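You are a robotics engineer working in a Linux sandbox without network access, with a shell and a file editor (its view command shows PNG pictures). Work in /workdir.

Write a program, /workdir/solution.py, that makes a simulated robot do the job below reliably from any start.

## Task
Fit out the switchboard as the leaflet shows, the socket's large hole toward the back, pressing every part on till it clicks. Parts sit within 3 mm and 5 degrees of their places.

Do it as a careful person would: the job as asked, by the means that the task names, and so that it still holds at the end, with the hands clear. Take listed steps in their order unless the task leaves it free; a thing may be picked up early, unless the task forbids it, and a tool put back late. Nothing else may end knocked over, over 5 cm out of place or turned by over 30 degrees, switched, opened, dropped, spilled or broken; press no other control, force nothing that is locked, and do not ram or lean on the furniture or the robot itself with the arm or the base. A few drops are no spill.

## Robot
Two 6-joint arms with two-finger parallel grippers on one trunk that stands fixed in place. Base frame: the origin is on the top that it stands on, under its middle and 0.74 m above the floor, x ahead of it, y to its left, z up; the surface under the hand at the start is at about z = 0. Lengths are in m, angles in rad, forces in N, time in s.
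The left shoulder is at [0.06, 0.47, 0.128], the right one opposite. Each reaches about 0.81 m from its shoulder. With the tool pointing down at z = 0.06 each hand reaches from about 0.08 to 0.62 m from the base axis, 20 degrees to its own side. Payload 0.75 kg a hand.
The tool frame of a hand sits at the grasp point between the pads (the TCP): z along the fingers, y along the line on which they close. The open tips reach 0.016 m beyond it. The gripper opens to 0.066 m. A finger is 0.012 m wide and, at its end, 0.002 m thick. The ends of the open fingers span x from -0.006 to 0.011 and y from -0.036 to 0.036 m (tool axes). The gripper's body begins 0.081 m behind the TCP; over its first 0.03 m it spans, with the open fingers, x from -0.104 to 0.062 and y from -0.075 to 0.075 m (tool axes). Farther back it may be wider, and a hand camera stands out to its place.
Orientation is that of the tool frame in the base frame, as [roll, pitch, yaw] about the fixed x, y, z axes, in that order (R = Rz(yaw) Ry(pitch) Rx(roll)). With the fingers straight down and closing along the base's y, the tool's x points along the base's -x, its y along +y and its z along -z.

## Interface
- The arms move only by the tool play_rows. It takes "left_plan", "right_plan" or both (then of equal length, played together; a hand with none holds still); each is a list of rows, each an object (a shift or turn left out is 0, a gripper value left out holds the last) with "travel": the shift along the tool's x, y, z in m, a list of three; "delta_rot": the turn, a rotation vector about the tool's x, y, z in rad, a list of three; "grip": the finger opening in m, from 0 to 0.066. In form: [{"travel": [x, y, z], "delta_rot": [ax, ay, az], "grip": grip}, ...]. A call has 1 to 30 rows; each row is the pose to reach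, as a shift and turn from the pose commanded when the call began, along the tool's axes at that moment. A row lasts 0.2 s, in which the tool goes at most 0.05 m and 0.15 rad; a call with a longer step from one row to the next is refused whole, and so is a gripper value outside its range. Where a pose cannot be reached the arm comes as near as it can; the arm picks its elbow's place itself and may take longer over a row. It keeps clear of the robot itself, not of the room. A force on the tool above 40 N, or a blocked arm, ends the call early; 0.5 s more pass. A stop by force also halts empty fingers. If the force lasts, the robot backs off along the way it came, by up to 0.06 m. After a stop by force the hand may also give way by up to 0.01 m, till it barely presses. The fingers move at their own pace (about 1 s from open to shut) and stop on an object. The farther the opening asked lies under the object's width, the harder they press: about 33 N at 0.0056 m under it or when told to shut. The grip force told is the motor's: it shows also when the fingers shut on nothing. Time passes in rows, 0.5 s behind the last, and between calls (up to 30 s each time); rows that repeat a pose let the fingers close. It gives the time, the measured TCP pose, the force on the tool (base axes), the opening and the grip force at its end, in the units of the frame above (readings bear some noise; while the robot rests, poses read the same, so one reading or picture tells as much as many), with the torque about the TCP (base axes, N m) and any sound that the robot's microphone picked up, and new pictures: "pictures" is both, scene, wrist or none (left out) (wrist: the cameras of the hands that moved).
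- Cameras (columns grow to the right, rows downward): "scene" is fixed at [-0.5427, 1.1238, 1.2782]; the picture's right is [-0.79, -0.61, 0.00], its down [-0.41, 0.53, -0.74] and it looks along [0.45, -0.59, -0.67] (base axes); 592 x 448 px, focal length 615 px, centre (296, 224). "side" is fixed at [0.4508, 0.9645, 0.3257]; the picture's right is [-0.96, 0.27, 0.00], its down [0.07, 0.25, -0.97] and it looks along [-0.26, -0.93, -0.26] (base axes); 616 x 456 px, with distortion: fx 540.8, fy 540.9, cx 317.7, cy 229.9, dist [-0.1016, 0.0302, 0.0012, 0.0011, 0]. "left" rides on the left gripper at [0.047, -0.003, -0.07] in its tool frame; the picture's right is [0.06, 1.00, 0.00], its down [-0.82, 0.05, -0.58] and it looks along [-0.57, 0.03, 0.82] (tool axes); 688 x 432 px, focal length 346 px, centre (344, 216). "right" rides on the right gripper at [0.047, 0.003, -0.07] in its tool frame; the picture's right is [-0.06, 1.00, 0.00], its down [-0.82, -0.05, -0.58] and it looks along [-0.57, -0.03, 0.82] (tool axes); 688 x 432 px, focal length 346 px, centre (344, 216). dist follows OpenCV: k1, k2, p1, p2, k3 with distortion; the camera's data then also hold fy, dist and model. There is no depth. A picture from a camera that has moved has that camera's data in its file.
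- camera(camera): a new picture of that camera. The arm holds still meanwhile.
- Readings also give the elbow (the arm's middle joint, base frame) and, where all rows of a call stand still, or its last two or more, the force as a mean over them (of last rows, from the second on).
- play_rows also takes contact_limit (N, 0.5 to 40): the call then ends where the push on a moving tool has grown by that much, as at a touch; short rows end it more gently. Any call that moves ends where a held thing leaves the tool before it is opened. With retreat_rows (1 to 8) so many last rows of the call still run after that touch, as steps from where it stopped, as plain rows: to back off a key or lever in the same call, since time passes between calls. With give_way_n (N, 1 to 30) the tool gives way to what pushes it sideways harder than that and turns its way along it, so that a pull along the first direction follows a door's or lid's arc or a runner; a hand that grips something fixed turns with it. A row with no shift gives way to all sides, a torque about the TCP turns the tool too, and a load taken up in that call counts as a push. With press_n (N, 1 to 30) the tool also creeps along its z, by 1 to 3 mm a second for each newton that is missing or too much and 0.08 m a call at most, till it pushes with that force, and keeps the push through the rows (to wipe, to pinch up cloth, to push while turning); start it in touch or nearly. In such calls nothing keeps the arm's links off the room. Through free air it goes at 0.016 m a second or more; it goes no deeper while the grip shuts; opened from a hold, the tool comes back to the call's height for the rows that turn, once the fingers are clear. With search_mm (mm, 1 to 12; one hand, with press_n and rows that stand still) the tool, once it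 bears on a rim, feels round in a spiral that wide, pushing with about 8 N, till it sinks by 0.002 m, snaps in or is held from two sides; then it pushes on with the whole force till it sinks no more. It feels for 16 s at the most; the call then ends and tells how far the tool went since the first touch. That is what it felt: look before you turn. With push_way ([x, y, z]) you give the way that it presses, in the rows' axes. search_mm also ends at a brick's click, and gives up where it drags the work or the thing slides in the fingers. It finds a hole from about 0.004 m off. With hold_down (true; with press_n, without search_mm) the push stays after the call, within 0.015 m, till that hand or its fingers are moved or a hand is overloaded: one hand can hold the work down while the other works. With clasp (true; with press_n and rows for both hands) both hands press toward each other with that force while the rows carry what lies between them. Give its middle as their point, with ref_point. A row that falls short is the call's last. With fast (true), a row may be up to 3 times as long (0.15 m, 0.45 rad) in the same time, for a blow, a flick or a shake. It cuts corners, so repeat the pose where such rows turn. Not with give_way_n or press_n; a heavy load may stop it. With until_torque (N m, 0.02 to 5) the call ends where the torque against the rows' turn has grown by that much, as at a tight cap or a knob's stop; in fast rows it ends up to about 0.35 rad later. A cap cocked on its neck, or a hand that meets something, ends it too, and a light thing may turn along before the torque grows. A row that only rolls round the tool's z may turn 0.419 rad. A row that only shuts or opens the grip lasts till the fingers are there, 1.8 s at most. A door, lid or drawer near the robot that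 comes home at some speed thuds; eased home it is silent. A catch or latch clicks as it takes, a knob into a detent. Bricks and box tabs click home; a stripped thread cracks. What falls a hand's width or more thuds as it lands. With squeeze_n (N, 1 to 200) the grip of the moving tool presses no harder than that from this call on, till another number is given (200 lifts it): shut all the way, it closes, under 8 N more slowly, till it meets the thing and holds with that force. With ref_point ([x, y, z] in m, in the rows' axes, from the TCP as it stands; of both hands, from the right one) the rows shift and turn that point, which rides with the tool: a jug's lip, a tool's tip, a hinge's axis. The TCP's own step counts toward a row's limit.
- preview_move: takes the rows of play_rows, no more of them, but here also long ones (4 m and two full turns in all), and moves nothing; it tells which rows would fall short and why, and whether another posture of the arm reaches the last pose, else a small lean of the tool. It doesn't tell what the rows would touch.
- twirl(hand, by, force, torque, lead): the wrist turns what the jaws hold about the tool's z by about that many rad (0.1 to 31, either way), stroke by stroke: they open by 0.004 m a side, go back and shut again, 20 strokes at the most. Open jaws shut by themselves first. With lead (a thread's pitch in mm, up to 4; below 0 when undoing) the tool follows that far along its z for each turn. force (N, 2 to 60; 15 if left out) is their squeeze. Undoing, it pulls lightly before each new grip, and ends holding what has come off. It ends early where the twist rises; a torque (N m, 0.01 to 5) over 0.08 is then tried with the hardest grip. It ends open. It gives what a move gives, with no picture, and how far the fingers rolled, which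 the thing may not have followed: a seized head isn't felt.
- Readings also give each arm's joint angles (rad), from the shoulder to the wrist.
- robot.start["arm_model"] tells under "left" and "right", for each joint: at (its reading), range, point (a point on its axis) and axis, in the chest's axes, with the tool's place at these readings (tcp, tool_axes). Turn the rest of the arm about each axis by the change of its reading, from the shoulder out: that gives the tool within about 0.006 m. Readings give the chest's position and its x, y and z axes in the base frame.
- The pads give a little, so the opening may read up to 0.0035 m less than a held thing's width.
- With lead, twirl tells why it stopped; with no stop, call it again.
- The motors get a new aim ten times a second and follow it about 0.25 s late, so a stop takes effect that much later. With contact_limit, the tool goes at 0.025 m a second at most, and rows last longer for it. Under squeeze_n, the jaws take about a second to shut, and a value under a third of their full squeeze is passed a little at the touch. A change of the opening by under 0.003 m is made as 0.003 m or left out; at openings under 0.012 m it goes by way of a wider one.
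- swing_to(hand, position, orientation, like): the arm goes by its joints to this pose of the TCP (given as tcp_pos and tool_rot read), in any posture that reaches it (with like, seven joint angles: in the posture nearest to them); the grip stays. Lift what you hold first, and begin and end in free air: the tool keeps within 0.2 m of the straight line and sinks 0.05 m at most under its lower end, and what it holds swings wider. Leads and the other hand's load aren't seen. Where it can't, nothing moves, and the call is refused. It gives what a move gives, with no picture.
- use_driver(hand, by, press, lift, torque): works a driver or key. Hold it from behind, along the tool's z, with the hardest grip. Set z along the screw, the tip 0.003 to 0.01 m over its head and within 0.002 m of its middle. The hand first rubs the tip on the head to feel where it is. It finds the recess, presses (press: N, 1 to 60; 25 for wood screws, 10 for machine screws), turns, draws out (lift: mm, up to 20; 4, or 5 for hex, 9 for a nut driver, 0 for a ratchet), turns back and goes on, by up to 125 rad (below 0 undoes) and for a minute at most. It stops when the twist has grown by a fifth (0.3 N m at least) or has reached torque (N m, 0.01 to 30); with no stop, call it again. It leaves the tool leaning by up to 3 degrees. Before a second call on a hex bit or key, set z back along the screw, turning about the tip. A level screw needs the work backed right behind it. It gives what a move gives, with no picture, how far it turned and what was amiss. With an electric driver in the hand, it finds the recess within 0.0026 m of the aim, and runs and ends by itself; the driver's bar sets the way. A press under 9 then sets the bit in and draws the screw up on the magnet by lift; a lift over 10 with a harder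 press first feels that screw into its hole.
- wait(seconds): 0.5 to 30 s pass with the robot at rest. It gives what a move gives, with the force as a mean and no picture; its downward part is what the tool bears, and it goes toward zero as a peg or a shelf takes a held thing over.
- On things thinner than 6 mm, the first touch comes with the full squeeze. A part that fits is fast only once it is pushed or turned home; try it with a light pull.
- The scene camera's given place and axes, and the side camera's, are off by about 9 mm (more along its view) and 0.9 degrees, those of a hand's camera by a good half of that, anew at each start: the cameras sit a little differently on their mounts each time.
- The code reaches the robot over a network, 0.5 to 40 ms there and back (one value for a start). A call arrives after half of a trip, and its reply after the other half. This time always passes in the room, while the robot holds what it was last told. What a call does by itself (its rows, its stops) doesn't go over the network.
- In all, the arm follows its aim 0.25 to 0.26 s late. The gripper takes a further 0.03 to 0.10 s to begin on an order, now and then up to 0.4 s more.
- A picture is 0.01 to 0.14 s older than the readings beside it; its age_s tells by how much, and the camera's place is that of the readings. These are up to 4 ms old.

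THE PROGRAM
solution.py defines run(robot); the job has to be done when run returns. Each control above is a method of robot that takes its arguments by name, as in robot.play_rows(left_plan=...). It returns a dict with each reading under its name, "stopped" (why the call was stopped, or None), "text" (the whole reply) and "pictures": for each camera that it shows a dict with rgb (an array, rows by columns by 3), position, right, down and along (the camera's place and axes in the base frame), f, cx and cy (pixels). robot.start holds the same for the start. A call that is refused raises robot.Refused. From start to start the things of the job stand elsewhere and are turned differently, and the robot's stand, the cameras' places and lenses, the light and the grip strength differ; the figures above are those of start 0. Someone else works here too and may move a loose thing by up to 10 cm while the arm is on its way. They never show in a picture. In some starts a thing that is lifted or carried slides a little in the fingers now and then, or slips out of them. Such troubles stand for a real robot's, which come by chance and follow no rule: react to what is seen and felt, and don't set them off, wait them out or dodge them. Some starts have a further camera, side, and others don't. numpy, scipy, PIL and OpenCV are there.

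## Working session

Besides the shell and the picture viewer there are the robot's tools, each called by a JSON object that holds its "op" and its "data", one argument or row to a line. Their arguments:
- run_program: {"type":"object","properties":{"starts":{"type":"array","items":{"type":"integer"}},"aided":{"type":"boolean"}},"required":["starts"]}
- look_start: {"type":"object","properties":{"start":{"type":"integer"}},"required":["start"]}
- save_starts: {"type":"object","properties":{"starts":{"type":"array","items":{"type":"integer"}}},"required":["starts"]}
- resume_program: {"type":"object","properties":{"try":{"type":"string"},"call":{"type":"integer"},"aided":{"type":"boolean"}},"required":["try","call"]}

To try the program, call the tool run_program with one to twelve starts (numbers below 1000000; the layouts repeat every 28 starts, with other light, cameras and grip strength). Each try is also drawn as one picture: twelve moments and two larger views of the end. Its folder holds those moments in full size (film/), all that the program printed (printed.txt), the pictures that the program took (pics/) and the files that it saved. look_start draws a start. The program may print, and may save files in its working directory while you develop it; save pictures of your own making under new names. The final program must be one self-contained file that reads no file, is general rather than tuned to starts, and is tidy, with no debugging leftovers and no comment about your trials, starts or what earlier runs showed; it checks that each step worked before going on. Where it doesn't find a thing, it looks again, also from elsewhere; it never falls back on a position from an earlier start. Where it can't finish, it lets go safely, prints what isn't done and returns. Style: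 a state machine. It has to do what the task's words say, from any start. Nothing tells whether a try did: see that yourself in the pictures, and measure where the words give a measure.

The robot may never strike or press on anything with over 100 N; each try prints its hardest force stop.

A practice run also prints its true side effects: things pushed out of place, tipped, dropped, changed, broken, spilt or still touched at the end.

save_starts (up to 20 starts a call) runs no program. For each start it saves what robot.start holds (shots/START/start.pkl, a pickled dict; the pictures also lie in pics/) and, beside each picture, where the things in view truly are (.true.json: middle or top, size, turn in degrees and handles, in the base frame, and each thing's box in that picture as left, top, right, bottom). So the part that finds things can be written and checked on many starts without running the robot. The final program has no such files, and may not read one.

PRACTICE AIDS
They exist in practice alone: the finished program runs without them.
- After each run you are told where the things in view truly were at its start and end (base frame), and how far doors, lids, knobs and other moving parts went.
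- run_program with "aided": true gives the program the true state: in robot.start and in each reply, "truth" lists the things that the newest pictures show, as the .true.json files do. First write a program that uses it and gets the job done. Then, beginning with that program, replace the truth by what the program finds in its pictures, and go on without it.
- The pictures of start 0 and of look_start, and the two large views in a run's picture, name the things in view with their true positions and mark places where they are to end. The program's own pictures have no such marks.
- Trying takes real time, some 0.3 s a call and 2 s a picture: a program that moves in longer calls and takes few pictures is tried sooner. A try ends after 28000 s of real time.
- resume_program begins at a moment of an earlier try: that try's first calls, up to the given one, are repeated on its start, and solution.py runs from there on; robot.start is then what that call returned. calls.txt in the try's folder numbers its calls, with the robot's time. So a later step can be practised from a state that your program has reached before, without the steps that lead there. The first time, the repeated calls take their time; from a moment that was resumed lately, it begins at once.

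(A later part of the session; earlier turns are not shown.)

```bash
cd /workdir/dev; cat src/70_plan.py src/60_bench.py src/25_parts.py
```

```text
# ---------------------------------------------------------------- choosing grips

@dataclass
class Grasp:
    T: np.ndarray     # the tool in the part's frame
    width: float
    cost: float       # how poor a hold it is
    seating: float    # and how poor for seating the part


def face_piece(kind):
    """The lowest and highest corner of the piece that a part is held by."""
    return SHAPES[kind].bounds[0 if kind in ('knob', 'frame') else 1]


def seating_cost(kind, T, grace=0.0):
    """A part is seated with the fingers at its ends and the hand nearly straight over it."""
    lean = np.arccos(np.clip(-T[2, 2], -1, 1))
    return (lean / (12 * DEG)) ** 2 if lean < 27 * DEG + grace and (kind == 'knob' or abs(T[1, 1]) > 0.9) else np.inf


@cache
def grasps_for(kind):
    """The grips on a part's face piece, from all sides; in need, also from face to back."""
    shape = SHAPES[kind]
    level, grasps = face_piece(kind)[1][2] / 2, []
    if kind == 'knob':
        ways = [(pose(Z * level, rot(Z * spin * DEG)), shape.size[1], 0) for spin in range(0, 180, 30)]
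    else:
        ways = [(pose(Z * level), shape.size[1], 0)]
    if kind not in ('knob', 'frame'):
        ways += [(pose(Z * level, rot(Z * np.pi / 2)), shape.size[0], 3),
                 (pose(shape.middle, rot(X * np.pi / 2)), shape.size[2], 6)]
    for (centre, width, cost), flip, pitch in itertools.product(ways, (0, np.pi), np.arange(-180, 180, 7.5) * DEG):
        from_above = abs(pitch) < 27 * DEG and not cost   # then the tips must stay clear of the box when it is seated
        depth = (0.2 if kind == 'frame' else 0.4) * level - 3 * abs(np.sin(pitch)) if from_above else 4.0
        T = centre @ pose(axes=down(flip, pitch)) @ pose((-2.2, 0, depth - TIP))
        grasps.append(Grasp(T, width, cost, seating_cost(kind, T)))
    return grasps


def clamped(hold, grasp):
    """A part's pose in the tool frame once the fingers have centred and squared it."""
    ideal = inv(grasp.T)
    miss = gap(ideal, hold)
    return moved(ideal, miss[:3] * (1, 0, 1), miss[3:] * (0, 1, 0))


def turns_alike(kind):
    """The turns about its face's normal after which a part looks the same."""
    return np.arange(0, 360, {'socket': 360, 'knob': 15}.get(kind, 180)) * DEG


class Planner:
    """Finds the cheapest series of moves that takes a part to its seat. Where one move can't do it,
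    the part is set down on the way: to stand it up, to turn it, or for the other hand."""

    EXTRA_MOVE = 12

    def __init__(self, bench, arms, part, step, shunned):
        self.bench, self.arms, self.part, self.shunned = bench, arms, part, shunned
        self.grasps = grasps_for(part.kind)
        self.pointing = np.array([grasp.T[:3, 2] for grasp in self.grasps])
        self.obstacles = bench.obstacles(but=part)
        self.seats = [spun(bench.level_box @ LEAFLET[step][1], angle) for angle in turns_alike(part.kind)]

    def cost(self, arm, T, grasp):
        """What it costs to have the hand at a part that stands at T."""
        tool = T @ grasp.T
        if -tool[2, 2] < np.cos(56 * DEG) or apart(T[:, 3], arm.shoulder) > 740:
            return np.inf
        opening = grasp.width + 6
        room = min(arm.room_at(tool, opening), arm.room_at(arm.above(tool, 45), opening) + 0.02)
        clear = self.obstacles.clearance(tool, hand_points(opening)) if room > 0.03 else -np.inf
        if clear < -1.5:
            return np.inf
        failures = sum(name == arm.name and np.linalg.norm(gap(tool, other) * (1, 1, 1, 100, 100, 100)) < 30
                       for name, other in self.shunned)
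        return (np.arccos(min(-tool[2, 2], 1)) / (30 * DEG)) ** 2 + 0.3 / room + 5 * np.exp(-clear / 3) + 5 * failures

    def costs(self, T):
        costs = np.full((len(self.arms), len(self.grasps)), np.inf)
        for k in np.flatnonzero(self.pointing @ T[2, :3] < -0.5):
            costs[:, k] = [self.cost(arm, T, self.grasps[k]) + self.grasps[k].cost for arm in self.arms]
        return costs

    def seating(self, arm, grasp):
        """The cost of seating the part out of this grip, and the way round to do it."""
        if np.isinf(grasp.seating):
            return np.inf, None
        return min(((self.cost(arm, T, grasp) + grasp.seating, T) for T in self.seats), key=lambda way: way[0])

    @cached_property
    def finishing(self):
        return np.array([[self.seating(arm, grasp)[0] for grasp in self.grasps] for arm in self.arms])

    @cached_property
    def stages(self):
        """Poses to set the part down in, the costs of all grips there, and the cost from there to the end."""
        kind, up = self.part.kind, self.part.T[2, :3]
        present = np.argmax([abs(rest[2, :2]) @ abs(up[:2]) + rest[2, 2] * up[2] for rest in rests(kind)])
        ways = [rests(kind)[k] for k in sorted({0, min(present, 1), present})]
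        needed = np.linalg.norm(SHAPES[kind].size[:2]) / 2 * (0.7 if kind == 'frame' else 1) + 8
        poses = [laid(kind, rest, yaw, place) for place, room in self.bench.free_places(self.part) if room > needed
                 for rest in ways for yaw in range(0, 30 if kind == 'knob' and abs(rest[2, 2]) > 0.9 else 360, 30)]
        costs = np.array([self.costs(T) for T in poses]).reshape(-1, *self.finishing.shape)
        onward = self.finishing
        for _ in range(4):
            rest = (costs + onward).min((1, 2), initial=np.inf) + self.EXTRA_MOVE
            onward = np.minimum(self.finishing, (costs + rest[:, None, None]).min(0, initial=np.inf))
        return poses, onward, rest

    def first_grip(self):
        """The arm and the grasp to begin with."""
        here = self.costs(self.part.T)
        total = here + self.finishing
        if total.min() > self.EXTRA_MOVE + 6:
            total = here + self.stages[1]
        if np.isinf(total.min()):
            raise Trouble(f'no grip on the {self.part.kind} leads to its place')
        arm, grasp = np.unravel_index(total.argmin(), total.shape)
        log('   plan cost %.1f (here %.1f, direct %.1f)' % (total.min(), here[arm, grasp], (here + self.finishing).min()))  # dev
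        return self.arms[arm], self.grasps[grasp]

    def destination(self, arm, grasp, may_seat=True):
        """Where to take the part that is held like this (None if no place will do), and whether that is its seat."""
        cost, seat = self.seating(arm, grasp) if may_seat else (np.inf, None)
        if cost > self.EXTRA_MOVE + 3:
            poses, _, rest = self.stages
            totals = [self.cost(arm, T, grasp) + min(onward, 1000) for T, onward in zip(poses, rest)]
            if min(totals, default=np.inf) < cost:
                return poses[np.argmin(totals)], False
        return (None, False) if np.isinf(cost) else (seat, True)


# ---------------------------------------------------------------- the table and what is on it

CELL = 5
MAP = np.dstack([*np.mgrid[0:621:CELL, -620:621:CELL], np.full((125, 249), 3)])   # points on the table
GROUND_HEIGHTS = (0, 6)   # of the table, and of the boards on it
SHEET = Shape().block(rect(100, 420, 50), 0, 282, 'white')   # the leaflet's stand, from the middle of its foot
SHEET_LEAN = turn(Y * 20 * DEG)
BREADTH = 600             # the hands stay within this of the robot's middle


class Obstacles:
    """Tells how near the hand comes to shapes at their poses, to the table and to the robot's own body."""

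    def __init__(self, things, pillars):
        blocks = [(T @ pose((low + high) / 2), (high - low) / 2) for shape, T in things for low, high in shape.bounds]
        self.poses, self.halves = (np.array(column) for column in zip(*blocks))
        self.spans = (abs(self.poses[:, :3, :3]) * self.halves[:, None]).sum(2)
        self.pillars = pillars

    def distances(self, points):
        """From each point to the nearest thing; beyond 40 mm it is not told exactly."""
        middles = self.poses[:, :3, 3]
        near = ((middles - self.spans < points.max(0) + 40) & (middles + self.spans > points.min(0) - 40)).all(1)
        local = (points - middles[near, None]) @ self.poses[near, :3, :3]
        x, y, z = points.T
        pillars = [np.maximum(np.hypot(x - a, y - b) - radius, z - top) for a, b, radius, top in self.pillars]
        return np.min([(abs(local) - self.halves[near, None]).max(2).min(0, initial=40), BREADTH - abs(y), *pillars], 0)

    def clearance(self, tool, points):
        """The least distance that the points (in the tool frame) keep beyond their margins."""
        world, margins = carry(tool, points[:, :3]), points[:, 3]
        return (np.minimum(self.distances(world), world[:, 2] + 4 - margins / 3) - margins).min()


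class Bench:
    """What is known of the box, the loose parts, the leaflet and the bare ground between them."""

    def __init__(self, shoulders):
        self.shoulders = shoulders
        self.pillars = [(0, 0, 35, 500), (0, 0, 52, 45)]   # the robot's trunk and feet: x, y, radius and top
        self.pillars += [(x, y, *size) for x, y, _ in shoulders for size in ((106, 85), (70, 170))]
        self.box = pose((270, 0, BOX_HEIGHT), rot(-Z * np.pi / 2))   # where the search for it begins
        self.sheet = pose((390, 0, 0)) @ SHEET_LEAN                  # kept clear of until it is seen
        self.done = []
        self.loose = []
        self.fallen = set()   # kinds that may lie in any way
        self.ground = np.full((2, *MAP.shape[:2]), np.nan)

    @property
    def board(self):
        return board(tuple(self.done))

    @property
    def level_box(self):
        return pose((*self.box[:2, 3], BOX_HEIGHT), rot(Z * heading(self.box)))

    @property
    def missing(self):
        return [kind for step, (kind, _) in enumerate(LEAFLET) if step not in self.done]

    def lacks(self, kind):
        return sum(part.kind == kind for part in self.loose) < self.missing.count(kind)

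    @property
    def ways(self):
        return ways_to_lie(self.missing, self.fallen)

    def obstacles(self, parts=True, but=None):
        loose = [(SHAPES[part.kind], part.T) for part in self.loose if parts and part is not but]
        return Obstacles([(self.board, self.level_box), (SHEET, self.sheet)] + loose, self.pillars)

    def map_ground(self, view):
        points = MAP.reshape(-1, 3)
        pixels = view.pixels(points)
        seen = view.sees(pixels) & (np.linalg.norm(points - view.camera[:3, 3], axis=1) < 480)
        columns, rows = pixels[seen].round().astype(int).T
        new, known = view.likeness[:2, rows, columns], self.ground.reshape(2, -1)
        known[:, seen] = np.where(np.isnan(known[:, seen]), new, (known[:, seen] + new) / 2)

    def find_sheet(self):
        """Finds the leaflet as the long straight-edged patch that hides the table behind the box."""
        bare, best = np.nan_to_num(self.ground.sum(0) - 0.5).astype(np.float32), 0.1
        around = np.dstack(np.mgrid[-260:261:CELL, -260:261:CELL])
        for yaw in np.arange(-24, 25, 2) * DEG:
            x, y = (around @ rot(Z * yaw)[:2, :2]).transpose(2, 0, 1)
            weights = ((abs(x) < 40) & (abs(y) < 240)) * np.where((x > 0) & (abs(y) < 210), -1, 1)
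            scores = cv2.filter2D(bare, -1, (weights / abs(weights).sum()).astype(np.float32),
                                  borderType=cv2.BORDER_CONSTANT) * (MAP[..., 0] > 330)
            if scores.max() > best:
                best, (x, y, _) = scores.max(), MAP.reshape(-1, 3)[scores.argmax()]
                self.sheet = pose((x, y, 0), rot(Z * yaw)) @ SHEET_LEAN
        log('   sheet', self.sheet[:2, 3], heading(self.sheet) / DEG, best)  # dev

    def masked(self, view):
        """The view with the box, the leaflet and the robot's feet left out."""
        view.cover_shape(self.board, self.level_box)
        view.cover(carry(self.sheet, raised(rect(1, 430), 0, 150)))
        for x, y, foot, column in [(0, 0, 100, 94)] + [(x, y, 196, 123) for x, y, _ in self.shoulders]:
            view.cover(raised(disc(foot, x, y), 0, 10))
            view.cover(raised(disc(column, x, y), 0, 120))
        return view

    def on_box(self, point):
        x, y, z = carry(inv(self.level_box), point)
        return abs(x) < 110 and abs(y) < 88 and z > -15

    def box_as_ground(self, view):
        """The view with the box counted as ground wherever it looks as it should."""
        painted = view.paint(self.board, self.level_box, 0, view.blind.shape[::-1])
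        view.ground = np.where(painted, np.take_along_axis(view.likeness, painted[None], 0)[0], view.ground)
        return view

    def is_possible(self, part):
        """Whether a part can lie like that: on the box it rests on something, and not inside a mounted part."""
        points = carry(part.T, np.vstack([lattice(*piece, 5) for piece in SHAPES[part.kind].bounds]))
        distances = self.obstacles(parts=False).distances(points)
        return not self.on_box(part.middle) or distances.min() < 5 and (distances[points[:, 2] > BOX_HEIGHT] > -3).all()

    def take_stock(self, views, centre=None, radius=np.inf):
        """Brings the list of loose parts up to date, as far as the views show the table round a point."""
        fixed = self.obstacles(parts=False)

        def within(point):
            x, y, _ = carry(inv(self.sheet @ inv(SHEET_LEAN)), point)
            on_table = 20 < point[0] < 540 and abs(point[1]) < 560 and (x < 0 or abs(y) > 235)
            near = centre is None or apart(point, centre) < radius
            return on_table and near and fixed.distances(raised(point[None], 10))[0] > 3

        def gone(part):
            pieces = SHAPES[part.kind].bounds
            for view in views:
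                pixels = view.pixels(carry(part.T, np.vstack([lattice(*piece, 8) for piece in pieces])))
                columns, rows = pixels[view.sees(pixels)].round().astype(int).T
                if len(rows) > 0.6 * len(pixels) and view.ground[rows, columns].mean() > 0.7:
                    return True
            return False

        found = [part for view in views for part in find_parts(view, self.ways, within)]
        self.loose = distinct(found + [part for part in self.loose if not gone(part)])

    def free_places(self, but):
        """Points on flat, bare ground, each with how far that reaches round it; the roomiest first."""
        points = MAP.reshape(-1, 3) * (1, 1, 3)
        clear = (self.obstacles(but=but).distances(points) > 3).reshape(MAP.shape[:2])
        bare = [ndimage.median_filter(np.nan_to_num(ground), 3) > 0.55 for ground in self.ground]
        rooms = np.array([ndimage.distance_transform_edt(np.pad(one & clear, 1))[1:-1, 1:-1] * CELL for one in bare])
        room = rooms.max(0) * (MAP[..., 0] > 90) * (MAP[..., 0] < 390) * (abs(MAP[..., 1]) < 420)
        for x, y, _ in self.shoulders:
            room *= np.hypot(MAP[..., 0] - x, MAP[..., 1] - y) > 240
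        places = []
        while room.max() >= 35 and len(places) < 14:
            at = np.unravel_index(room.argmax(), room.shape)
            places.append((np.array([*MAP[at][:2], GROUND_HEIGHTS[rooms[:, at[0], at[1]].argmax()]]), room[at]))
            room[np.linalg.norm(MAP - MAP[at], axis=2) < 65] = 0
        return places


PITCH = 22.5        # from one pocket to the next
ROW = 37.9          # from the middle of the box to the middle of a row
BOX_HEIGHT = 38.0


def module(colour, cells=1):
    """A body for the pocket below z = 0, and a faceplate above it."""
    return (Shape().block(rect(18.5 + PITCH * (cells - 1), 37.3), -15, 2, 'black')
            .block(rect(22.1 * cells, 45), 0, 10, colour, 0.9))


def frame():
    shape = Shape().walls(rect(165, 58), 0, 9, 'gold', 0.4).walls(rect(135.6, 46.2)[::-1], 0, 9, 'gold')
    for side in (-1, 1):
        shape.block(rect(165, 5.9, 0, side * 26.05), 0, 9, 'gold', edged=False)
        shape.block(rect(14.7, 58, side * 75.15, 0), 0, 9, 'gold', edged=False)
    return shape


def regulator():
    shape = module('grey', 2).block(disc(5.4, corners=12), 8, 19.4, 'gold')
    for dot in disc(36, corners=8):
        shape.mark(disc(2.8, *dot, 6), 10, 'white')
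    return shape


SHAPES = {
    'main': module('red').block(rect(16, 34), 8, 12.6, 'red', edged=False),
    'switch': module('white').block(rect(16, 34), 8, 12.6, 'white', edged=False),
    'bell': module('white').block(disc(17.7), 8, 14.2, 'green', 1),
    'neon': module('black').block(rect(14, 26.4), 8, 13, 'orange', 1),
    'base': module('black').mark(rect(11.7, 29.7), 10, 'dark'),
    'regulator': regulator(),
    'socket': (module('ivory', 2).mark(disc(7.3, 0, 11.2, 12), 10, 'black')
               .mark(disc(5.3, 9.3, -10.5, 12), 10, 'black').mark(disc(5.3, -9.3, -10.5, 12), 10, 'black')),
    'knob': Shape().block(disc(28), 0, 14.7, 'black', 0.55).mark(disc(20.5), 15.4, 'chrome'),
    'carrier': (Shape().block(rect(10.4, 28.4), -7, 2, 'gold').block(rect(16, 34), 0, 14, 'white', 1.6)
                .mark(rect(4, 20), 14.2, 'red')),
    'frame': frame(),
}

# The leaflet's steps: what goes where in the box's frame (x to the right, y to the back, z = 0 on its top).
LEAFLET = [(kind, pose((cells * PITCH, row * ROW, z))) for kind, cells, row, z in (
    ('main', -2.5, 1, 0), ('base', -1.5, 1, 0), ('neon', -0.5, 1, 0), ('switch', 0.5, 1, 0), ('regulator', 2, 1, 0),
    ('socket', -2, -1, 0), ('switch', -0.5, -1, 0), ('switch', 0.5, -1, 0), ('switch', 1.5, -1, 0),
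    ('bell', 2.5, -1, 0), ('knob', 2, 1, 11), ('carrier', -1.5, 1, 10), ('frame', 0, 1, 0), ('frame', 0, -1, 0))]
POCKET_WIDTHS = {'regulator': 41.7, 'socket': 41.7, **dict.fromkeys(('main', 'base', 'neon', 'switch', 'bell'), 19.2)}


@cache
def board(done):
    """The box with the parts of these steps on it."""
    shape = Shape().block(rect(199.4, 155.5), -BOX_HEIGHT, -21, 'wood', 2.5).block(rect(175, 138.8), -21, 0, 'steel')
    shape.mark(rect(99.8, 11.8), 0.3, 'yellow')
    for step, (kind, seat) in enumerate(LEAFLET):
        if step in done:
            shape.add(SHAPES[kind], seat[:3, 3])
        elif kind in POCKET_WIDTHS:
            shape.mark(rect(POCKET_WIDTHS[kind], 38.1, *seat[:2, 3]), 0, 'black')
    return shape
```

```bash
cd /workdir; sed -n 270,292p dev/src/80_job.py; ls runs/037_start261 | head; ls runs/037_start261/film; grep -n "TROUBLE\|LOST" runs/037_start261/notes.txt | head -20
```

```text
            side = np.round((self.arm.bearing(part.middle) + yaw * DEG - heading(part.T)) / (np.pi / 2)) * np.pi / 2
            view = self.look_at(part.middle, 150, heading(part.T) + side + (yaw == 0) * np.pi / 4, -25 * DEG)
            same, other = (max(fit[0] for fit in edge_fits(SHAPES[part.kind], T, [view], (2, 2, 2, 0.3, 0.3, 2), 8))
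                           for T in poses)
            votes += other - same
            log('   square', '%.3f %.3f' % (same, other), 'view %.0f' % (np.arccos(unit(view.camera[:3, 3] - part.middle)[2]) / DEG), 'heading %.0f' % (heading(part.T) / DEG), truth(part))  # dev
            if abs(votes) > 0.12:
                break
        part.T = poses[int(votes > 0)]

    def inspect(self):
        seen = self.part
        self.part = self.look_closely(seen)
        if self.part is None:
            self.trail = seen.middle if self.may_be_next(seen) and not self.bench.on_box(seen.middle) else None
            raise Trouble(f'the {seen.kind} is not where it was seen')
        if not self.may_be_next(self.part):
            raise Trouble(f'from near by, that is the {self.part.kind}')
        if self.part.kind == 'regulator':
            self.square_up(self.part)
        return State.PLAN

    def plan(self):
calls.txt
film
film.png
log.pkl
moves.pkl
notes.txt
pics
printed.txt
solution.py
states
00_0s.png
01_42s.png
02_106s.png
03_157s.png
04_252s.png
05_352s.png
06_538s.png
07_737s.png
08_907s.png
09_1064s.png
10_1315s.png
11_1534s.png
127:[185] TROUBLE the switch is not where it was seen
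457:[555] TROUBLE the right arm was stopped
459:[557]    LOST at [302.  -74.8 136.4]
562:[677] TROUBLE the frame does not enter
610:[762] TROUBLE no grip on the frame leads to its place
617:[767] TROUBLE no grip on the frame leads to its place
624:[772] TROUBLE no grip on the frame leads to its place
631:[777] TROUBLE no grip on the frame leads to its place
642:[819] TROUBLE no grip on the frame leads to its place
649:[824] TROUBLE no grip on the frame leads to its place
656:[829] TROUBLE no grip on the frame leads to its place
663:[834] TROUBLE no grip on the frame leads to its place
674:[877] TROUBLE no grip on the frame leads to its place
681:[882] TROUBLE no grip on the frame leads to its place
688:[888] TROUBLE no grip on the frame leads to its place
695:[893] TROUBLE no grip on the frame leads to its place
```

```bash
cd /workdir/dev; cat src/50_arm.py
```

```text
# ---------------------------------------------------------------- one arm

class Trouble(Exception):
    """A step did not work out."""


def down(yaw, pitch=0.0):
    """Tool axes with the fingers down; a pitch turns the hand camera toward straight down."""
    return rot(Z * yaw) @ rot(Y * (np.pi + pitch))


GIVE = np.array([3, 2.9, 3.2, 9, 9, 70]) / 1000   # how far each joint yields to 1 N m


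def joint_lag(q):
    """How far a command has to lead each joint to hold it, and how much more to move it."""
    torque = gravity_torques(q)
    return (-np.array([0, 2.9, 3.2, 5, 5, 0]) * torque / 1000,
            np.array([2.5, 3.5 + 1.75 * abs(torque[1]), 8.5, 4, 5, 3.5]) / 1000)


class Arm:
    """Moves one arm to true poses in spite of its misreading, sagging and sticking joints.
    It keeps the joint angles as read (q) and as commanded (aim)."""

    def __init__(self, robot, name):
        start = robot.start
        self.robot, self.name = robot, name
        self.shoulder = (np.array(start['arm_model'][name]['point'][1]) + start['chest position']) * 1000
        self.side = 1 if name == 'left' else -1
        self.errors = USUAL_ERRORS
        self.clicked = False
        self.note(start)
        self.aim = self.q
        picture = start['pictures'][name]
        axes = Rotation.from_matrix(np.array([picture[key] for key in ('right', 'down', 'along')]).T).as_matrix()
        self.mount = inv(self.as_read(self.q)) @ pose(np.array(picture['position']) * 1000, axes)
        self.cast = colour_cast([picture])

    def note(self, reply):
        axes = Rotation.from_euler('xyz', reply[self.name + '_tool_rot']).as_matrix()
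        q = joints_for(self.shoulder, pose(np.array(reply[self.name + '_tcp_pos']) * 1000, axes))
        self.q = self.q if q is None else q
        self.opening = reply[self.name + '_opening'] * 1000
        self.force = np.array(reply[self.name + '_wrist_force'])
        heard = str(reply.get('heard'))
        self.clicked = (self.clicked or 'snap' in heard or 'click' in heard) and 'pop' not in heard
        if reply.get('heard'): log('   heard', reply['heard'])  # dev

    def as_read(self, q):
        return link_frames(self.shoulder, q)[-1]

    def tool_at(self, q):
        return true_tool(self.shoulder, q, self.errors)

    @property
    def tool(self):
        return self.tool_at(self.q)

    def bearing(self, point):
        return np.arctan2(point[1] - self.shoulder[1], point[0] - self.shoulder[0])

    def room(self, q):
        """How far a posture is from the joints' limits, from swinging the elbow out beside the robot,
        and from folding the gripper's motor against the upper arm."""
        q, fold = q.tolist(), 1
        overhang = -300 * math.sin(q[1]) * math.sin(q[0]) * self.side + 46 * abs(math.cos(q[0]))
        if q[2] > 2.1 and abs(q[5]) > 1.2:
            frames = link_frames(self.shoulder, q)
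            fold = (np.hypot(*carry(inv(frames[1]) @ frames[-1], GRIP_MOTOR)[:2]) - 172) / 300
        return min((128 - overhang) / 150, fold, 2 * (1.2 - q[1]), (q[2] - 0.35) / 2, 1.9 - abs(q[3]),
                   q[4] - 0.3, 2.18 - q[4], 3.0 - abs(q[5]))

    def room_at(self, T, opening=None):
        """The same for a tool pose; the hand also has to stay off the arm's foot."""
        q = joints_for(self.shoulder, T)
        if q is None:
            return -1
        q, foot = q - self.errors[:6], 1
        if apart(T[:, 3], self.shoulder) < 250:
            hand = carry(self.as_read(q), hand_points(round(opening or self.opening))[:, :3])
            x, y, z = (hand - (*self.shoulder[:2], 60)).T
            foot = (np.hypot(np.maximum(np.hypot(x, y) - 68, 0), z).min() - 46) / 150
        return min(self.room(q), foot)

    def above(self, T, height):
        """A pose straight over T; beside the arm's foot, back along the fingers instead."""
        return moved(T, height * (-T[:3, 2] if apart(T[:, 3], self.shoulder) < 185 else Z))

    def joints(self, T):
        """The joint readings at which the tool truly is at T."""
        if self.room_at(T) < -0.02:
            raise Trouble(f'the {self.name} arm does not reach there')
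        q = joints_for(self.shoulder, T)
        return q - misreading(q, self.errors)

    def drawn_in(self, q, share):
        """A posture on the way from q to one with the hand upright, high, at an easy distance and off the trunk."""
        easy = joints_for(self.shoulder, pose(self.shoulder + (300, 0, 110), down(0)))
        return q + share * (np.r_[np.clip(q[0], -1, 1), easy[1:5], q[5]] - q)

    def route(self, start, end, pace=30):
        """Joint angles from start to end, about `pace` mm apart, the tool's height changing evenly."""
        first, last = self.as_read(start), self.as_read(end)
        swing = abs(end - start)
        count = int(max(swing @ (600, 600, 500, 200, 200, 0) / 50, np.linalg.norm(gap(first, last)[:3]) / pace,
                        (swing[[0, 3, 4, 5]].sum() + abs((end - start)[1:3].sum())) / 0.125)) + 1
        steps = []
        for share in np.arange(1, count + 1) / count:
            q = start + (end - start) * share
            T = self.as_read(q)
            T[2, 3] = first[2, 3] + (last[2, 3] - first[2, 3]) * share
            level = joints_for(self.shoulder, T)
            steps.append(q if level is None or level[2] < 0.35 or self.room(level) < min(self.room(q), 0) else level)
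        return steps

    def play(self, aims, grip=None):
        """Commands these joint angles, with rows in between where they lie far apart."""
        poses = [self.as_read(self.aim)]
        for aim in aims:
            step = gap(poses[-1], self.as_read(aim))
            count = int(max(np.linalg.norm(step[:3]) / 48, np.linalg.norm(step[3:]) / 0.145)) + 1
            poses += [moved(poses[-1], *(step * (k + 1) / count).reshape(2, 3)) for k in range(count)]
        fingers = {} if grip is None else {'grip': min(grip, WIDE) / 1000}
        for first in range(0, len(poses) - 1, 30):
            steps = [inv(poses[first]) @ T for T in poses[first + 1:first + 31]]
            rows = [{'travel': (T[:3, 3] / 1000).tolist(), 'delta_rot': rotvec(T[:3, :3]).tolist(), **fingers}
                    for T in steps]
            reply = self.robot.play_rows(**{self.name + '_plan': rows})
            self.note(reply)
            if reply['stopped'] or 'out of reach' in reply['text']:
                log('   STOP', reply['stopped'], reply['text'][:400])  # dev
                self.aim = self.q
                raise Trouble(f'the {self.name} arm was stopped')
        self.aim = aims[-1]

    def follow(self, path, grip=None):
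        """Leads the joints along a path, each command ahead of it by what the joint lags."""
        hold, slip = joint_lag(self.q)
        aims, reached, lead = [], self.q, np.clip(self.aim - self.q - hold, -2 * slip, 2 * slip)
        for q in path:
            hold, slip = joint_lag(q)
            way = np.sign(q - reached) * (abs(q - reached) > 0.0012)
            stiff = (way * lead > slip) & (abs(q - self.q) < 0.015)
            lead, reached = np.where((way == 0) | stiff, lead, way * slip), np.where(way == 0, reached, q)
            aims.append(reached + hold + lead)
        before = (self.q, self.aim)  # dev
        self.play(aims + aims[-1:], grip)
        moves(self.name, *before, path, aims, self.q)  # dev

    def go(self, T, within=np.inf, pace=30, grip=None):
        """Moves the tool to a pose nearby, and corrects it a few times if it isn't within so many mm."""
        for _ in range(4):
            self.follow(self.route(self.q, self.joints(T), pace), grip)
            miss = gap(self.tool, T)
            if np.linalg.norm(miss * (1, 1, 0.4, 0, 0, 0)) < within:
                break

    def rise(self, height, pace=15):
        """Up as far as the arm can, by that much at most."""
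        for share in (1, 0.75, 0.5, 0.25):
            if self.room_at(self.above(self.tool, height * share)) > -0.02:
                return self.go(self.above(self.tool, height * share), pace=pace)

    def bear_down(self, T, force):
        """Leads the tool down to T, and loads the joints so that it pushes straight down with so many N."""
        q = self.joints(T)
        *frames, tool = link_frames(self.shoulder, q)
        torque = np.array([np.cross(tool[:3, 3] - frame[:3, 3], -Z * force / 1000) @ frame[:3, :3] @ axis
                           for frame, (axis, _) in zip(frames, LINKS)])
        hold, slip = joint_lag(q)
        way = np.clip((self.joints(moved(T, -Z)) - q) / 0.0006, -1, 1)
        self.play([q + hold + way * slip + GIVE * torque] * 2)

    def relax(self):
        self.play([self.q + joint_lag(self.q)[0]] * 2)

    def grip(self, opening):
        self.play([self.aim] * 2, opening)

    def reset_aim(self):
        """Makes the commanded pose known again; the hand has to be in free air."""
        aim = self.q + joint_lag(self.q)[0]
        T = self.as_read(aim)
        self.note(self.robot.swing_to(hand=self.name, position=(T[:3, 3] / 1000).tolist(),
                                      orientation=Rotation.from_matrix(T[:3, :3]).as_euler('xyz').tolist()))
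        self.aim = aim

    def picture(self):
        return self.robot.camera(camera=self.name)['pictures'][self.name]

    def view(self):
        view = View(self.picture(), self.tool @ self.mount, self.cast)
        cover_fingers(view, self.tool, self.opening)
        return view

    def viewpoints(self, point, distance, yaw, pitch):
        """Tool poses whose camera has a point at that distance, clear of the fingers; the nearest
        to the given yaw and pitch first."""
        changes = itertools.product(range(-180, 180, 15), range(-40, 41, 5))
        for more_yaw, more_pitch in sorted(changes, key=lambda c: np.hypot(c[0] / 3, c[1])):
            axes = down(yaw + more_yaw * DEG, pitch + more_pitch * DEG)
            T = pose(point - axes @ (self.mount[:3, 3] + distance * (rot(-Y * 18 * DEG) @ Z)), axes)
            if self.room_at(T) > 0.03:
                yield T
```

View /workdir/runs/037_start261/film/11_1534s.png

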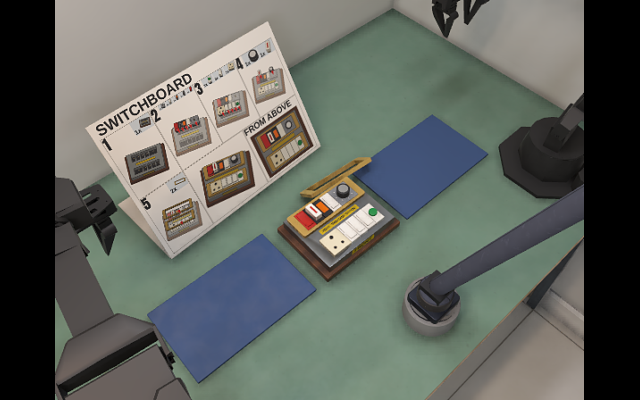

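```bash
cd /workdir; sed -n 435,480p runs/037_start261/notes.txt | cut -c1-420; cat dev/q43.py; cat dev/q42.py
```

```text
[545]    close frame [ 323.2 -357.     9.9] tilt 0 share 0.37 met 0.94 | true frame [ 2.8 -0.   1.1] t0 y-139
[545] == PLAN 12 frame right t=0 wall=1066
[545]    plan cost 2.9 (here 0.7, direct 2.9)
[546] == PICK 12 frame right t=890 wall=1067
[548]    second look [ 0.7  0.5 -0.  -0.  -0.4  0.1] 0.93
[551]    at grasp [ 0.  -0.2 -0.   0.1  0.2  0. ] 66.0
[552]    width 56.9 58.0
[553] == CARRY 12 frame right t=899 wall=1074
[554]    hold [-0.6 -0.1 -0.3  0.3  0.1  0.1] 0.87 | true frame [ 2.3 -0.9  0.5] t0 y-139
[554] == ALIGN 12 frame right t=0 wall=1078
[555]    STOP stopped in row 24 (right hand): the held thing left the tool; the commanded pose is now the measured one t: 906.6
left_tcp_pos: [0.3465, 0.4288, 0.2368]
left_tool_rot: [3.135, 0.033, -3.134]
left_wrist_force: [-0.9, 0.7, 0.5]
left_moment: [-0.06, -0.07, 0.03]
left_opening: 0.0659
left_gripper_force: 0.2
left_joint angles: [0.15, -0.251, 0.0, 1.812, -0.01, 1.55, 0.157]
left_elbow: [0.0432, 0.473, 0.4331]
right_tcp_pos: [0.3035, -0.07, 0.1362]
right_tool_rot: [-3.117, 0.01, -1.754]
right_wrist_force: [
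[555] TROUBLE the right arm was stopped
[555] == RECOVER 12 frame right t=907 wall=1083
[557]    LOST at [302.  -74.8 136.4]
[557] == SEARCH 12 frame right t=909 wall=1085
[565]    loose frame(330,395 t3 0.44)
[565] == SEARCH_BOX 12 frame right t=0 wall=1099
[567]    box [-0.4  0.5 -0.5  0.1  0.1 -0.2] 0.89
[567]    strays []
[569]    box [ 0.1  0.3  0.1  0.2 -0.   0. ] 0.93
[569]    strays []
[571]    box [ 0.2 -0.9 -0.2 -0.1  0.2  0.1] 0.90
[571]    strays []
[571] == CHOOSE 12 frame right t=0 wall=1127
[571] == INSPECT 12 frame right t=0 wall=1127
[576]    examine frame t19 141596 0.65; frame t11 203396 0.74; frame t0 378851 0.86;
[576]    close frame [329.9 395.3   9.5] tilt 0 share 0.40 met 0.86 | true frame [ 7.1 -0.3 -0.5] t4 y-158
[576] == PLAN 12 frame left t=0 wall=1141
[576]    plan cost 3.0 (here 0.7, direct 3.0)
[577] == PICK 12 frame left t=965 wall=1142
[579]    second look [ 1.9  0.9 -1.1 -2.2  0.5  0.1] 0.86
[582]    at grasp [-0.5  0.1  0.1  0.   0.1  0.1] 66.0
[583]    width 56.9 58.0
[584] == CARRY 12 frame left t=976 wall=1150
[585]    hold [-1.  -0.  -0.6  0.4  0.2 -0.1] 0.90 | true frame [ 5.3 -2.2  0.5] t4 y-158
from q42 import *
f=load(sys.argv[1],int(sys.argv[2]));P=f.planner;T=f.part.T
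here=P.costs(T);poses,onward,rest=P.stages
print(len(poses),np.isfinite(rest).sum(),[(p.round(),round(r)) for p,r in f.bench.free_places(f.part)])
for k,g in enumerate(P.grasps):
    tool=T@g.T;lean=np.arccos(-tool[2,2])/DEG
    if lean<57 and (np.isfinite(onward[:,k]).any() or lean>40):
        print(k,'w%.0f'%g.width,'pitch %.0f'%(np.arccos(-g.T[2,2])/DEG),'lean %.0f'%lean,'clear %.1f'%P.obstacles.clearance(tool,hand_points(g.width+6)),'room',['%.2f'%a.room_at(tool,g.width+6) for a in f.arms],here[:,k].round(1),onward[:,k].round(1))
from data import *
def load(run,call):
    d=state(run,call);f=Fitter.__new__(Fitter);vars(f).update(d['f']);f.arms=[]
    for v in d['arms']: a=Arm.__new__(Arm);vars(a).update(v);f.arms.append(a)
    f.arm=f.arms[d['arm']];f.bench=Bench([a.shoulder for a in f.arms]);vars(f.bench).update(d['bench']);f.bench.loose=[Sighting(**v) for v in d['loose']]
    f.part=f.bench.loose[d['index']] if d['index'] is not None else d['part'] and Sighting(**d['part']);f.grasp=d['grasp'] and Grasp(**d['grasp'])
    f.planner=f.part and Planner(f.bench,f.arms,f.part,f.step,f.shunned);return f
if __name__=='__main__':
    f=load(sys.argv[1],int(sys.argv[2]));P=f.planner
    print([(p.kind,p.middle.round(),round(p.share,2),round(p.met,2)) for p in f.bench.loose])
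    print('here',P.costs(f.part.T).min(1),'finishing',P.finishing.min(1))
```

```bash
cd /workdir/dev; ls ../runs/037_start261/states | grep -i plan | tail -15; python3 q43.py 037_start261 762 2>&1 | cut -c1-200
```

```text
576_PLAN.pkl
691_PLAN.pkl
762_PLAN.pkl
767_PLAN.pkl
772_PLAN.pkl
777_PLAN.pkl
819_PLAN.pkl
824_PLAN.pkl
829_PLAN.pkl
82_PLAN.pkl
834_PLAN.pkl
877_PLAN.pkl
882_PLAN.pkl
888_PLAN.pkl
893_PLAN.pkl
108 108 [(array([255, 305,   6]), 86), (array([ 245, -310,    6]), 85), (array([ 245, -245,    6]), 85), (array([250, 225,   6]), 85), (array([ 95, 145,   0]), 75), (array([ 95, 210,   0]), 75), (arra
19 w58 pitch 38 lean 55 clear -12.5 room ['-1.00', '0.64'] [inf inf] [17.2 17.4]
20 w58 pitch 30 lean 51 clear -16.0 room ['-1.00', '0.58'] [inf inf] [16.7 16.8]
21 w58 pitch 23 lean 48 clear -21.9 room ['-1.00', '0.51'] [inf inf] [7.  6.9]
22 w58 pitch 15 lean 45 clear -29.4 room ['-1.00', '0.44'] [inf inf] [4.2 4.2]
23 w58 pitch 8 lean 43 clear -40.4 room ['-1.00', '0.36'] [inf inf] [2.7 2.7]
24 w58 pitch 0 lean 43 clear -44.9 room ['-1.00', '0.27'] [inf inf] [2.1 2.1]
25 w58 pitch 7 lean 43 clear -46.5 room ['-1.00', '0.15'] [inf inf] [2.8 2.8]
26 w58 pitch 15 lean 45 clear -46.4 room ['-1.00', '-1.00'] [inf inf] [4.5 4.5]
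27 w58 pitch 22 lean 47 clear -46.5 room ['-1.00', '-1.00'] [inf inf] [6.6 6.9]
28 w58 pitch 30 lean 50 clear -44.8 room ['-1.00', '-1.00'] [inf inf] [16.4 16.4]
29 w58 pitch 38 lean 54 clear -43.1 room ['0.20', '-1.00'] [inf inf] [17. 17.]
67 w58 pitch 38 lean 54 clear -43.7 room ['0.17', '-1.00'] [inf inf] [17.2 17.4]
68 w58 pitch 30 lean 50 clear -45.1 room ['-1.00', '-1.00'] [inf inf] [16.7 16.8]
69 w58 pitch 23 lean 47 clear -46.6 room ['-1.00', '-1.00'] [inf inf] [7.  6.9]
70 w58 pitch 15 lean 45 clear -46.3 room ['-1.00', '-1.00'] [inf inf] [4.2 4.2]
71 w58 pitch 8 lean 43 clear -46.2 room ['-1.00', '0.17'] [inf inf] [2.7 2.7]
72 w58 pitch 0 lean 43 clear -44.4 room ['-1.00', '0.28'] [inf inf] [2.1 2.1]
73 w58 pitch 7 lean 43 clear -36.2 room ['-1.00', '0.37'] [inf inf] [2.8 2.8]
74 w58 pitch 15 lean 45 clear -28.4 room ['-1.00', '0.45'] [inf inf] [4.5 4.5]
75 w58 pitch 22 lean 48 clear -18.7 room ['-1.00', '0.52'] [inf inf] [6.6 6.9]
76 w58 pitch 30 lean 51 clear -14.6 room ['-1.00', '0.59'] [inf inf] [16.4 16.4]
77 w58 pitch 38 lean 55 clear -10.8 room ['-1.00', '0.65'] [inf inf] [17. 17.]
```

```bash
cd /workdir/dev; cat src/40_model.py; cat v1.py
```

```text
# ---------------------------------------------------------------- the arm's geometry

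LINKS = ((-Z, (0, 0, 0)), (Y, (60, 0, 300)), (Y, (0, 0, 300)), (-Z, (0, 0, 0)), (Y, (0, 0, 0)), (-Z, (0, 0, 200)))
WIDE = 66.0   # the gripper's full opening
TIP = 16.8    # how far the fingertips reach beyond the TCP
# Three edges of a finger in the tool frame, y counted from the finger's inner face, and their outward side.
FINGER_EDGES = (((6.03, -0.11, 16.84), (-1.6, -0.17, 16.77), (0, -1, 1)),
                ((8.32, 2.18, 16.0), (15.56, 17.92, -20.0), (1, 0, 1)),
                ((-1.6, -0.17, 16.77), (-22.38, 5.67, -40.0), (0, -1, 0)))
GRIP_MOTOR = np.array([-106.0, 0, -122])   # its far end, in the tool frame
HAND_BODY = np.vstack([lattice((*low, 12), (*high, 12), pitch) for low, high, pitch in (
    ((-24, -75, -105), (24, 75, -60), 25), ((-106, -28, -150), (-20, 28, -95), 30),
    ((20, -25, -110), (64, 25, -72), 25), ((-35, -35, -230), (35, 35, -140), 45))])


def link_frames(shoulder, q):
    """The frames of the six joints and of the tool."""
    frames, T = [], pose(shoulder)
    for (axis, link), angle in zip(LINKS, q):
        frames.append(T @ turn(axis * angle))
        T = frames[-1] @ pose(link)
    return frames + [T]


def joints_for(shoulder, T):
    """The joint angles, elbow up, for a tool pose; None if it is out of reach."""
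    x, y, z = (T[:3, 3] - 200 * T[:3, 2] - shoulder).tolist()
    out, upper, bend = math.hypot(x, y), math.hypot(60, 300), math.atan2(60, 300)
    cosine = (upper ** 2 + out ** 2 + z ** 2 - 300 ** 2) / (2 * upper * math.hypot(out, z))
    if abs(cosine) > 1:
        return None
    way, lean = math.atan2(y, x), math.atan2(out, z) - math.acos(cosine)
    fore = math.atan2(out - upper * math.sin(lean), z - upper * math.cos(lean))
    a, b, c, d = math.cos(way), math.sin(way), math.cos(fore), math.sin(fore)
    R = np.dot(((a * c, b * c, -d), (-b, a, 0), (a * d, b * d, c)), T[:3, :3]).tolist()
    return np.array([-way, lean - bend, fore - lean + bend, -math.atan2(R[1][2], R[0][2]),
                     math.acos(min(max(R[2][2], -1), 1)), -math.atan2(R[2][1], -R[2][0])])


def gravity_torques(q):
    """Roughly what the arm's own weight puts on each joint, in N m."""
    frames = link_frames((0, 0, 0), q)
    at = np.array([T[:3, 3] for T in frames]) / 1000
    masses = (((at[1] + at[2]) / 2, 0.8, 2), ((at[2] + at[4]) / 2, 0.7, 3), (0.55 * at[4] + 0.45 * at[6], 0.7, 6))
    axes = np.array([T[:3, :3] @ axis for T, (axis, _) in zip(frames, LINKS)])
    return sum(9.81 * kg * (np.cross(Z, centre - at[:6]) * axes).sum(1) * (np.arange(6) < joints)
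               for centre, kg, joints in masses)


def finger_edges(opening):
    return [(np.array(a) * (1, side, 1) + Y * side * opening / 2, np.array(b) * (1, side, 1) + Y * side * opening / 2,
             np.array(out) * (1, side, 1)) for side in (-1, 1) for a, b, out in FINGER_EDGES]


def cover_fingers(view, tool, opening):
    finger = ((8.5, 0, 17), (-2, -0.3, 17), (-26, 6.5, -50), (8.5, 3, 17), (15.6, 18, -20), (0, 40, -40))
    behind = ((15.6, 18, -20), (-26, 6.5, -50), (15.6, 120, -20), (-26, 120, -50))
    for side, outline in itertools.product((-1, 1), (finger, behind)):
        view.cover(carry(tool, np.array(outline) * (1, side, 1) + Y * side * opening / 2))


def find_mount(pictures, openings, mount, cast):
    """The camera's true pose on the hand, told by where the pictures show the fingers."""
    views = [View(picture, np.eye(4), cast) for picture in pictures]
    fingers, tool = Shape(), inv(mount)
    for a, b, out in finger_edges(np.mean(openings)):
        a, b = carry(tool, np.array([a, b]))
        fingers.lines.append((a, b, unit(-a), tool[:3, :3] @ out, 0.0, 'black', True))
    points, normals, _ = edge_spots(fingers, np.eye(4), views[0], 12)
    shifts = np.array(list(itertools.product(np.arange(-15, 15.1), np.arange(-15, 15.1), range(-24, 25, 3))))
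    pixels = views[0].pixels(points + shifts[:, None])
    light = np.log(np.mean([cv2.blur(view.rgb.max(2), (3, 3)) for view in views], axis=0) + 12)
    inside, outside = (ndimage.map_coordinates(light, (pixels + k * normals).T[::-1], order=0, mode='nearest')
                       for k in (-4, 4))
    T = pose(shifts[np.clip(outside - inside, -1, 0.8).sum(0).argmax()])
    T, met = fit_edges(fingers, T, views, (5, 5, 5, 0.6, 0.6, 0.6), 8)
    return mount @ inv(T), met


USUAL_ERRORS = np.array([0, 0, 0, 0, 0, 0, 0.3, 2.5, 4]) / 1000


def misreading(q, errors):
    """How far the joints truly are from their readings: errors[:6], and a sag of errors[6:] per N m."""
    return errors[:6] + np.r_[0, errors[6:9], errors[8], 0] * gravity_torques(q)


def true_tool(shoulder, q, errors):
    return link_frames(shoulder, q + misreading(q, errors))[-1]


def find_joint_errors(shoulders, sightings):
    """Each arm's errors under which all sightings (arm's number, joint angles, box in the tool frame)
    show one level box. Gives them with the worst disagreement left, which is usually under 3."""
    spread = np.array([20, 10, 15, 50, 30, 40, 1, 2, 2]) / 1000

    def misses(x):
        box, errors = pose((x[0], x[1], BOX_HEIGHT), rot(Z * x[2])), x[3:].reshape(-1, 9)
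        seen = np.array([gap(box, true_tool(shoulders[k], q, errors[k]) @ T) for k, q, T in sightings])
        return np.r_[(seen * (1, 1, 1, 150, 150, 150)).ravel() / 0.4, ((errors - USUAL_ERRORS) / spread).ravel()]

    k, q, T = sightings[0]
    first = true_tool(shoulders[k], q, USUAL_ERRORS) @ T
    guess = np.r_[first[:2, 3], heading(first), np.tile(USUAL_ERRORS, len(shoulders))]
    fit = least_squares(misses, guess, x_scale='jac')
    return fit.x[3:].reshape(-1, 9), abs(fit.fun).max() / 2


@cache
def hand_points(opening):
    """Points all over the hand, in the tool frame; a fourth column holds the margin that each needs."""
    points = []
    for z in (TIP, 12, 6, -2, -10, -20, -32, -45):
        back, front, thick, margin = (np.interp(z, (-45, -20, TIP), values) for values in
                                      ((-24, -15, -1.6), (24, 15.6, 7.5), (28, 18, 2.4), (8, 4, 0)))
        for x, y in lattice((back, opening / 2), (front, opening / 2 + thick), 12):
            points += [(x, y, z, margin), (x, -y, z, margin)]
    return np.vstack([points, HAND_BODY])


from data import *
run=sys.argv[1];ims=[]
for c in map(int,sys.argv[2:]):
    v=getview(run,c);s=state(run,c+1);b=s['bench'];B=board(tuple(b['done']));items=[];H=s['f']['hold']
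    if H is not None:
        S=SHAPES[s['part']['kind']];v.screens=[(B,b['box'])];im=draw(v,[(S,v.arm.tool@H,'')],1.4);v.screens=[];v.cover_shape(S,v.arm.tool@H)
    else: im=draw(v,[(SHAPES[p['kind']],p['T'],p['kind']) for p in s['loose']],1.4)
    im=draw(v,[(B,b['box'],'')],1.4,im);cv2.putText(im,str(c),(5,20),0,.7,(0,255,255));ims.append(im)
grid(ims,2)
```

```bash
cd /workdir; for s in 1018 205 249 200 211 221 277 279 1020; do echo "--- $s"; grep -n "TROUBLE\|LOST\|nothing" runs/037_start$s/notes.txt | cut -c1-110; tail -1 runs/037_start$s/notes.txt; done; sed -n 1,45p runs/037_start1018/notes.txt | cut -c1-260
```

```text
--- 1018
30:[43] TROUBLE the views of the box do not agree
385:[517]    nothing ('switch', np.float64(0.5489575135921424))
386:[517] TROUBLE the switch is not where it was seen
393:[530]    nothing ('switch', np.float64(0.564667311000259))
394:[530] TROUBLE the switch is not where it was seen
401:[543]    nothing ('switch', np.float64(0.5625565962712314))
402:[543] TROUBLE the switch is not where it was seen
409:[556]    nothing ('switch', np.float64(0.5913586582285573))
410:[556] TROUBLE the switch is not where it was seen
[809] == FINISH 13 frame left t=0 wall=1708
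--- 205
67:[115]    nothing ('base', np.float64(0.6398441995295309))
68:[115] TROUBLE the base is not where it was seen
75:[128]    nothing ('base', np.float64(0.6343018836063158))
76:[128] TROUBLE the base is not where it was seen
317:[415]    nothing ('switch', np.float64(0.6383370128716056))
318:[415] TROUBLE the socket is not where it was seen
346:[468] TROUBLE the right arm was stopped
348:[470]    LOST at [ 352.4 -166.8   70.2]
[751] == FINISH 13 frame left t=0 wall=1570
--- 249
192:[268] TROUBLE the switch does not enter
[747] == FINISH 13 frame left t=0 wall=1437
--- 200
96:[149]    nothing None
97:[149] TROUBLE the neon is not where it was seen
[608] == FINISH 13 frame left t=0 wall=1228
--- 211
[675] == FINISH 13 frame left t=0 wall=1351
--- 221
442:[565]    nothing None
443:[565] TROUBLE the carrier is not where it was seen
[704] == FINISH 13 frame left t=0 wall=1364
--- 277
[656] == FINISH 13 frame left t=0 wall=1289
--- 279
[617] == FINISH 13 frame left t=0 wall=1185
--- 1020
203:[275]    nothing None
204:[275] TROUBLE the socket is not where it was seen
[616] == FINISH 13 frame left t=0 wall=1227
[0] == CALIBRATE 0 main left t=0 wall=0
[5]    mount [ 42.5   0.6 -70.2] 0.9404580404256121
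[11]    mount [ 57.9   5.7 -69.7] 0.936265799934544
[17]    find_box 0.91
[17]    box [279.4  12.9  33.6]
[19]    find_box 0.96
[19]    box [279.5   9.3  39.6]
[21]    find_box 0.95
[21]    box [285.2   7.2  45.2]
[23]    find_box 0.89
[23]    box [281.9  14.2  33.6]
[25]    find_box 0.94
[25]    box [283.7  13.4  34.7]
[27]    find_box 0.97
[27]    box [281.7  15.3  32.5]
[33]    find_box 0.72
[33]    box [306.5  -7.6  31.8]
[35]    find_box 0.92
[35]    box [298.1 -10.1  21.3]
[37]    find_box 0.92
[37]    box [289.6  -6.3  18.6]
[39]    find_box 0.88
[39]    box [301.9  -3.9  28.9]
[41]    find_box 0.83
[41]    box [301.   -2.9  28.5]
[43]    find_box 0.91
[43]    box [303.1  -2.4  32.3]
[43]    errors [[ 20.5   1.   -8.7 -72.7 -21.4  19.6   0.5   1.7   1.3]
 [ 25.2  -3.3  -4.5 -71.7 -24.1   7.8  -1.1   2.5   5.3]] 3.204072274225649
[43] TROUBLE the views of the box do not agree
[43] == RECOVER 0 main right t=0 wall=102
[45] == CALIBRATE 0 main right t=109 wall=105
[50]    mount [ 42.5   0.6 -70.2] 0.9541937151363925
[57]    mount [ 57.9   5.7 -69.7] 0.9367346315229323
[63]    find_box 0.95
[63]    box [279.4  13.9  33.4]
[65]    find_box 0.97
[65]    box [279.4   9.   39.9]
[67]    find_box 0.96
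[67]    box [284.8   6.7  45.3]
[69]    find_box 0.89
[69]    box [281.9  14.3  33.5]
[71]    find_box 0.93
[71]    box [283.8  13.1  34.8]
[73]    find_box 0.97
```

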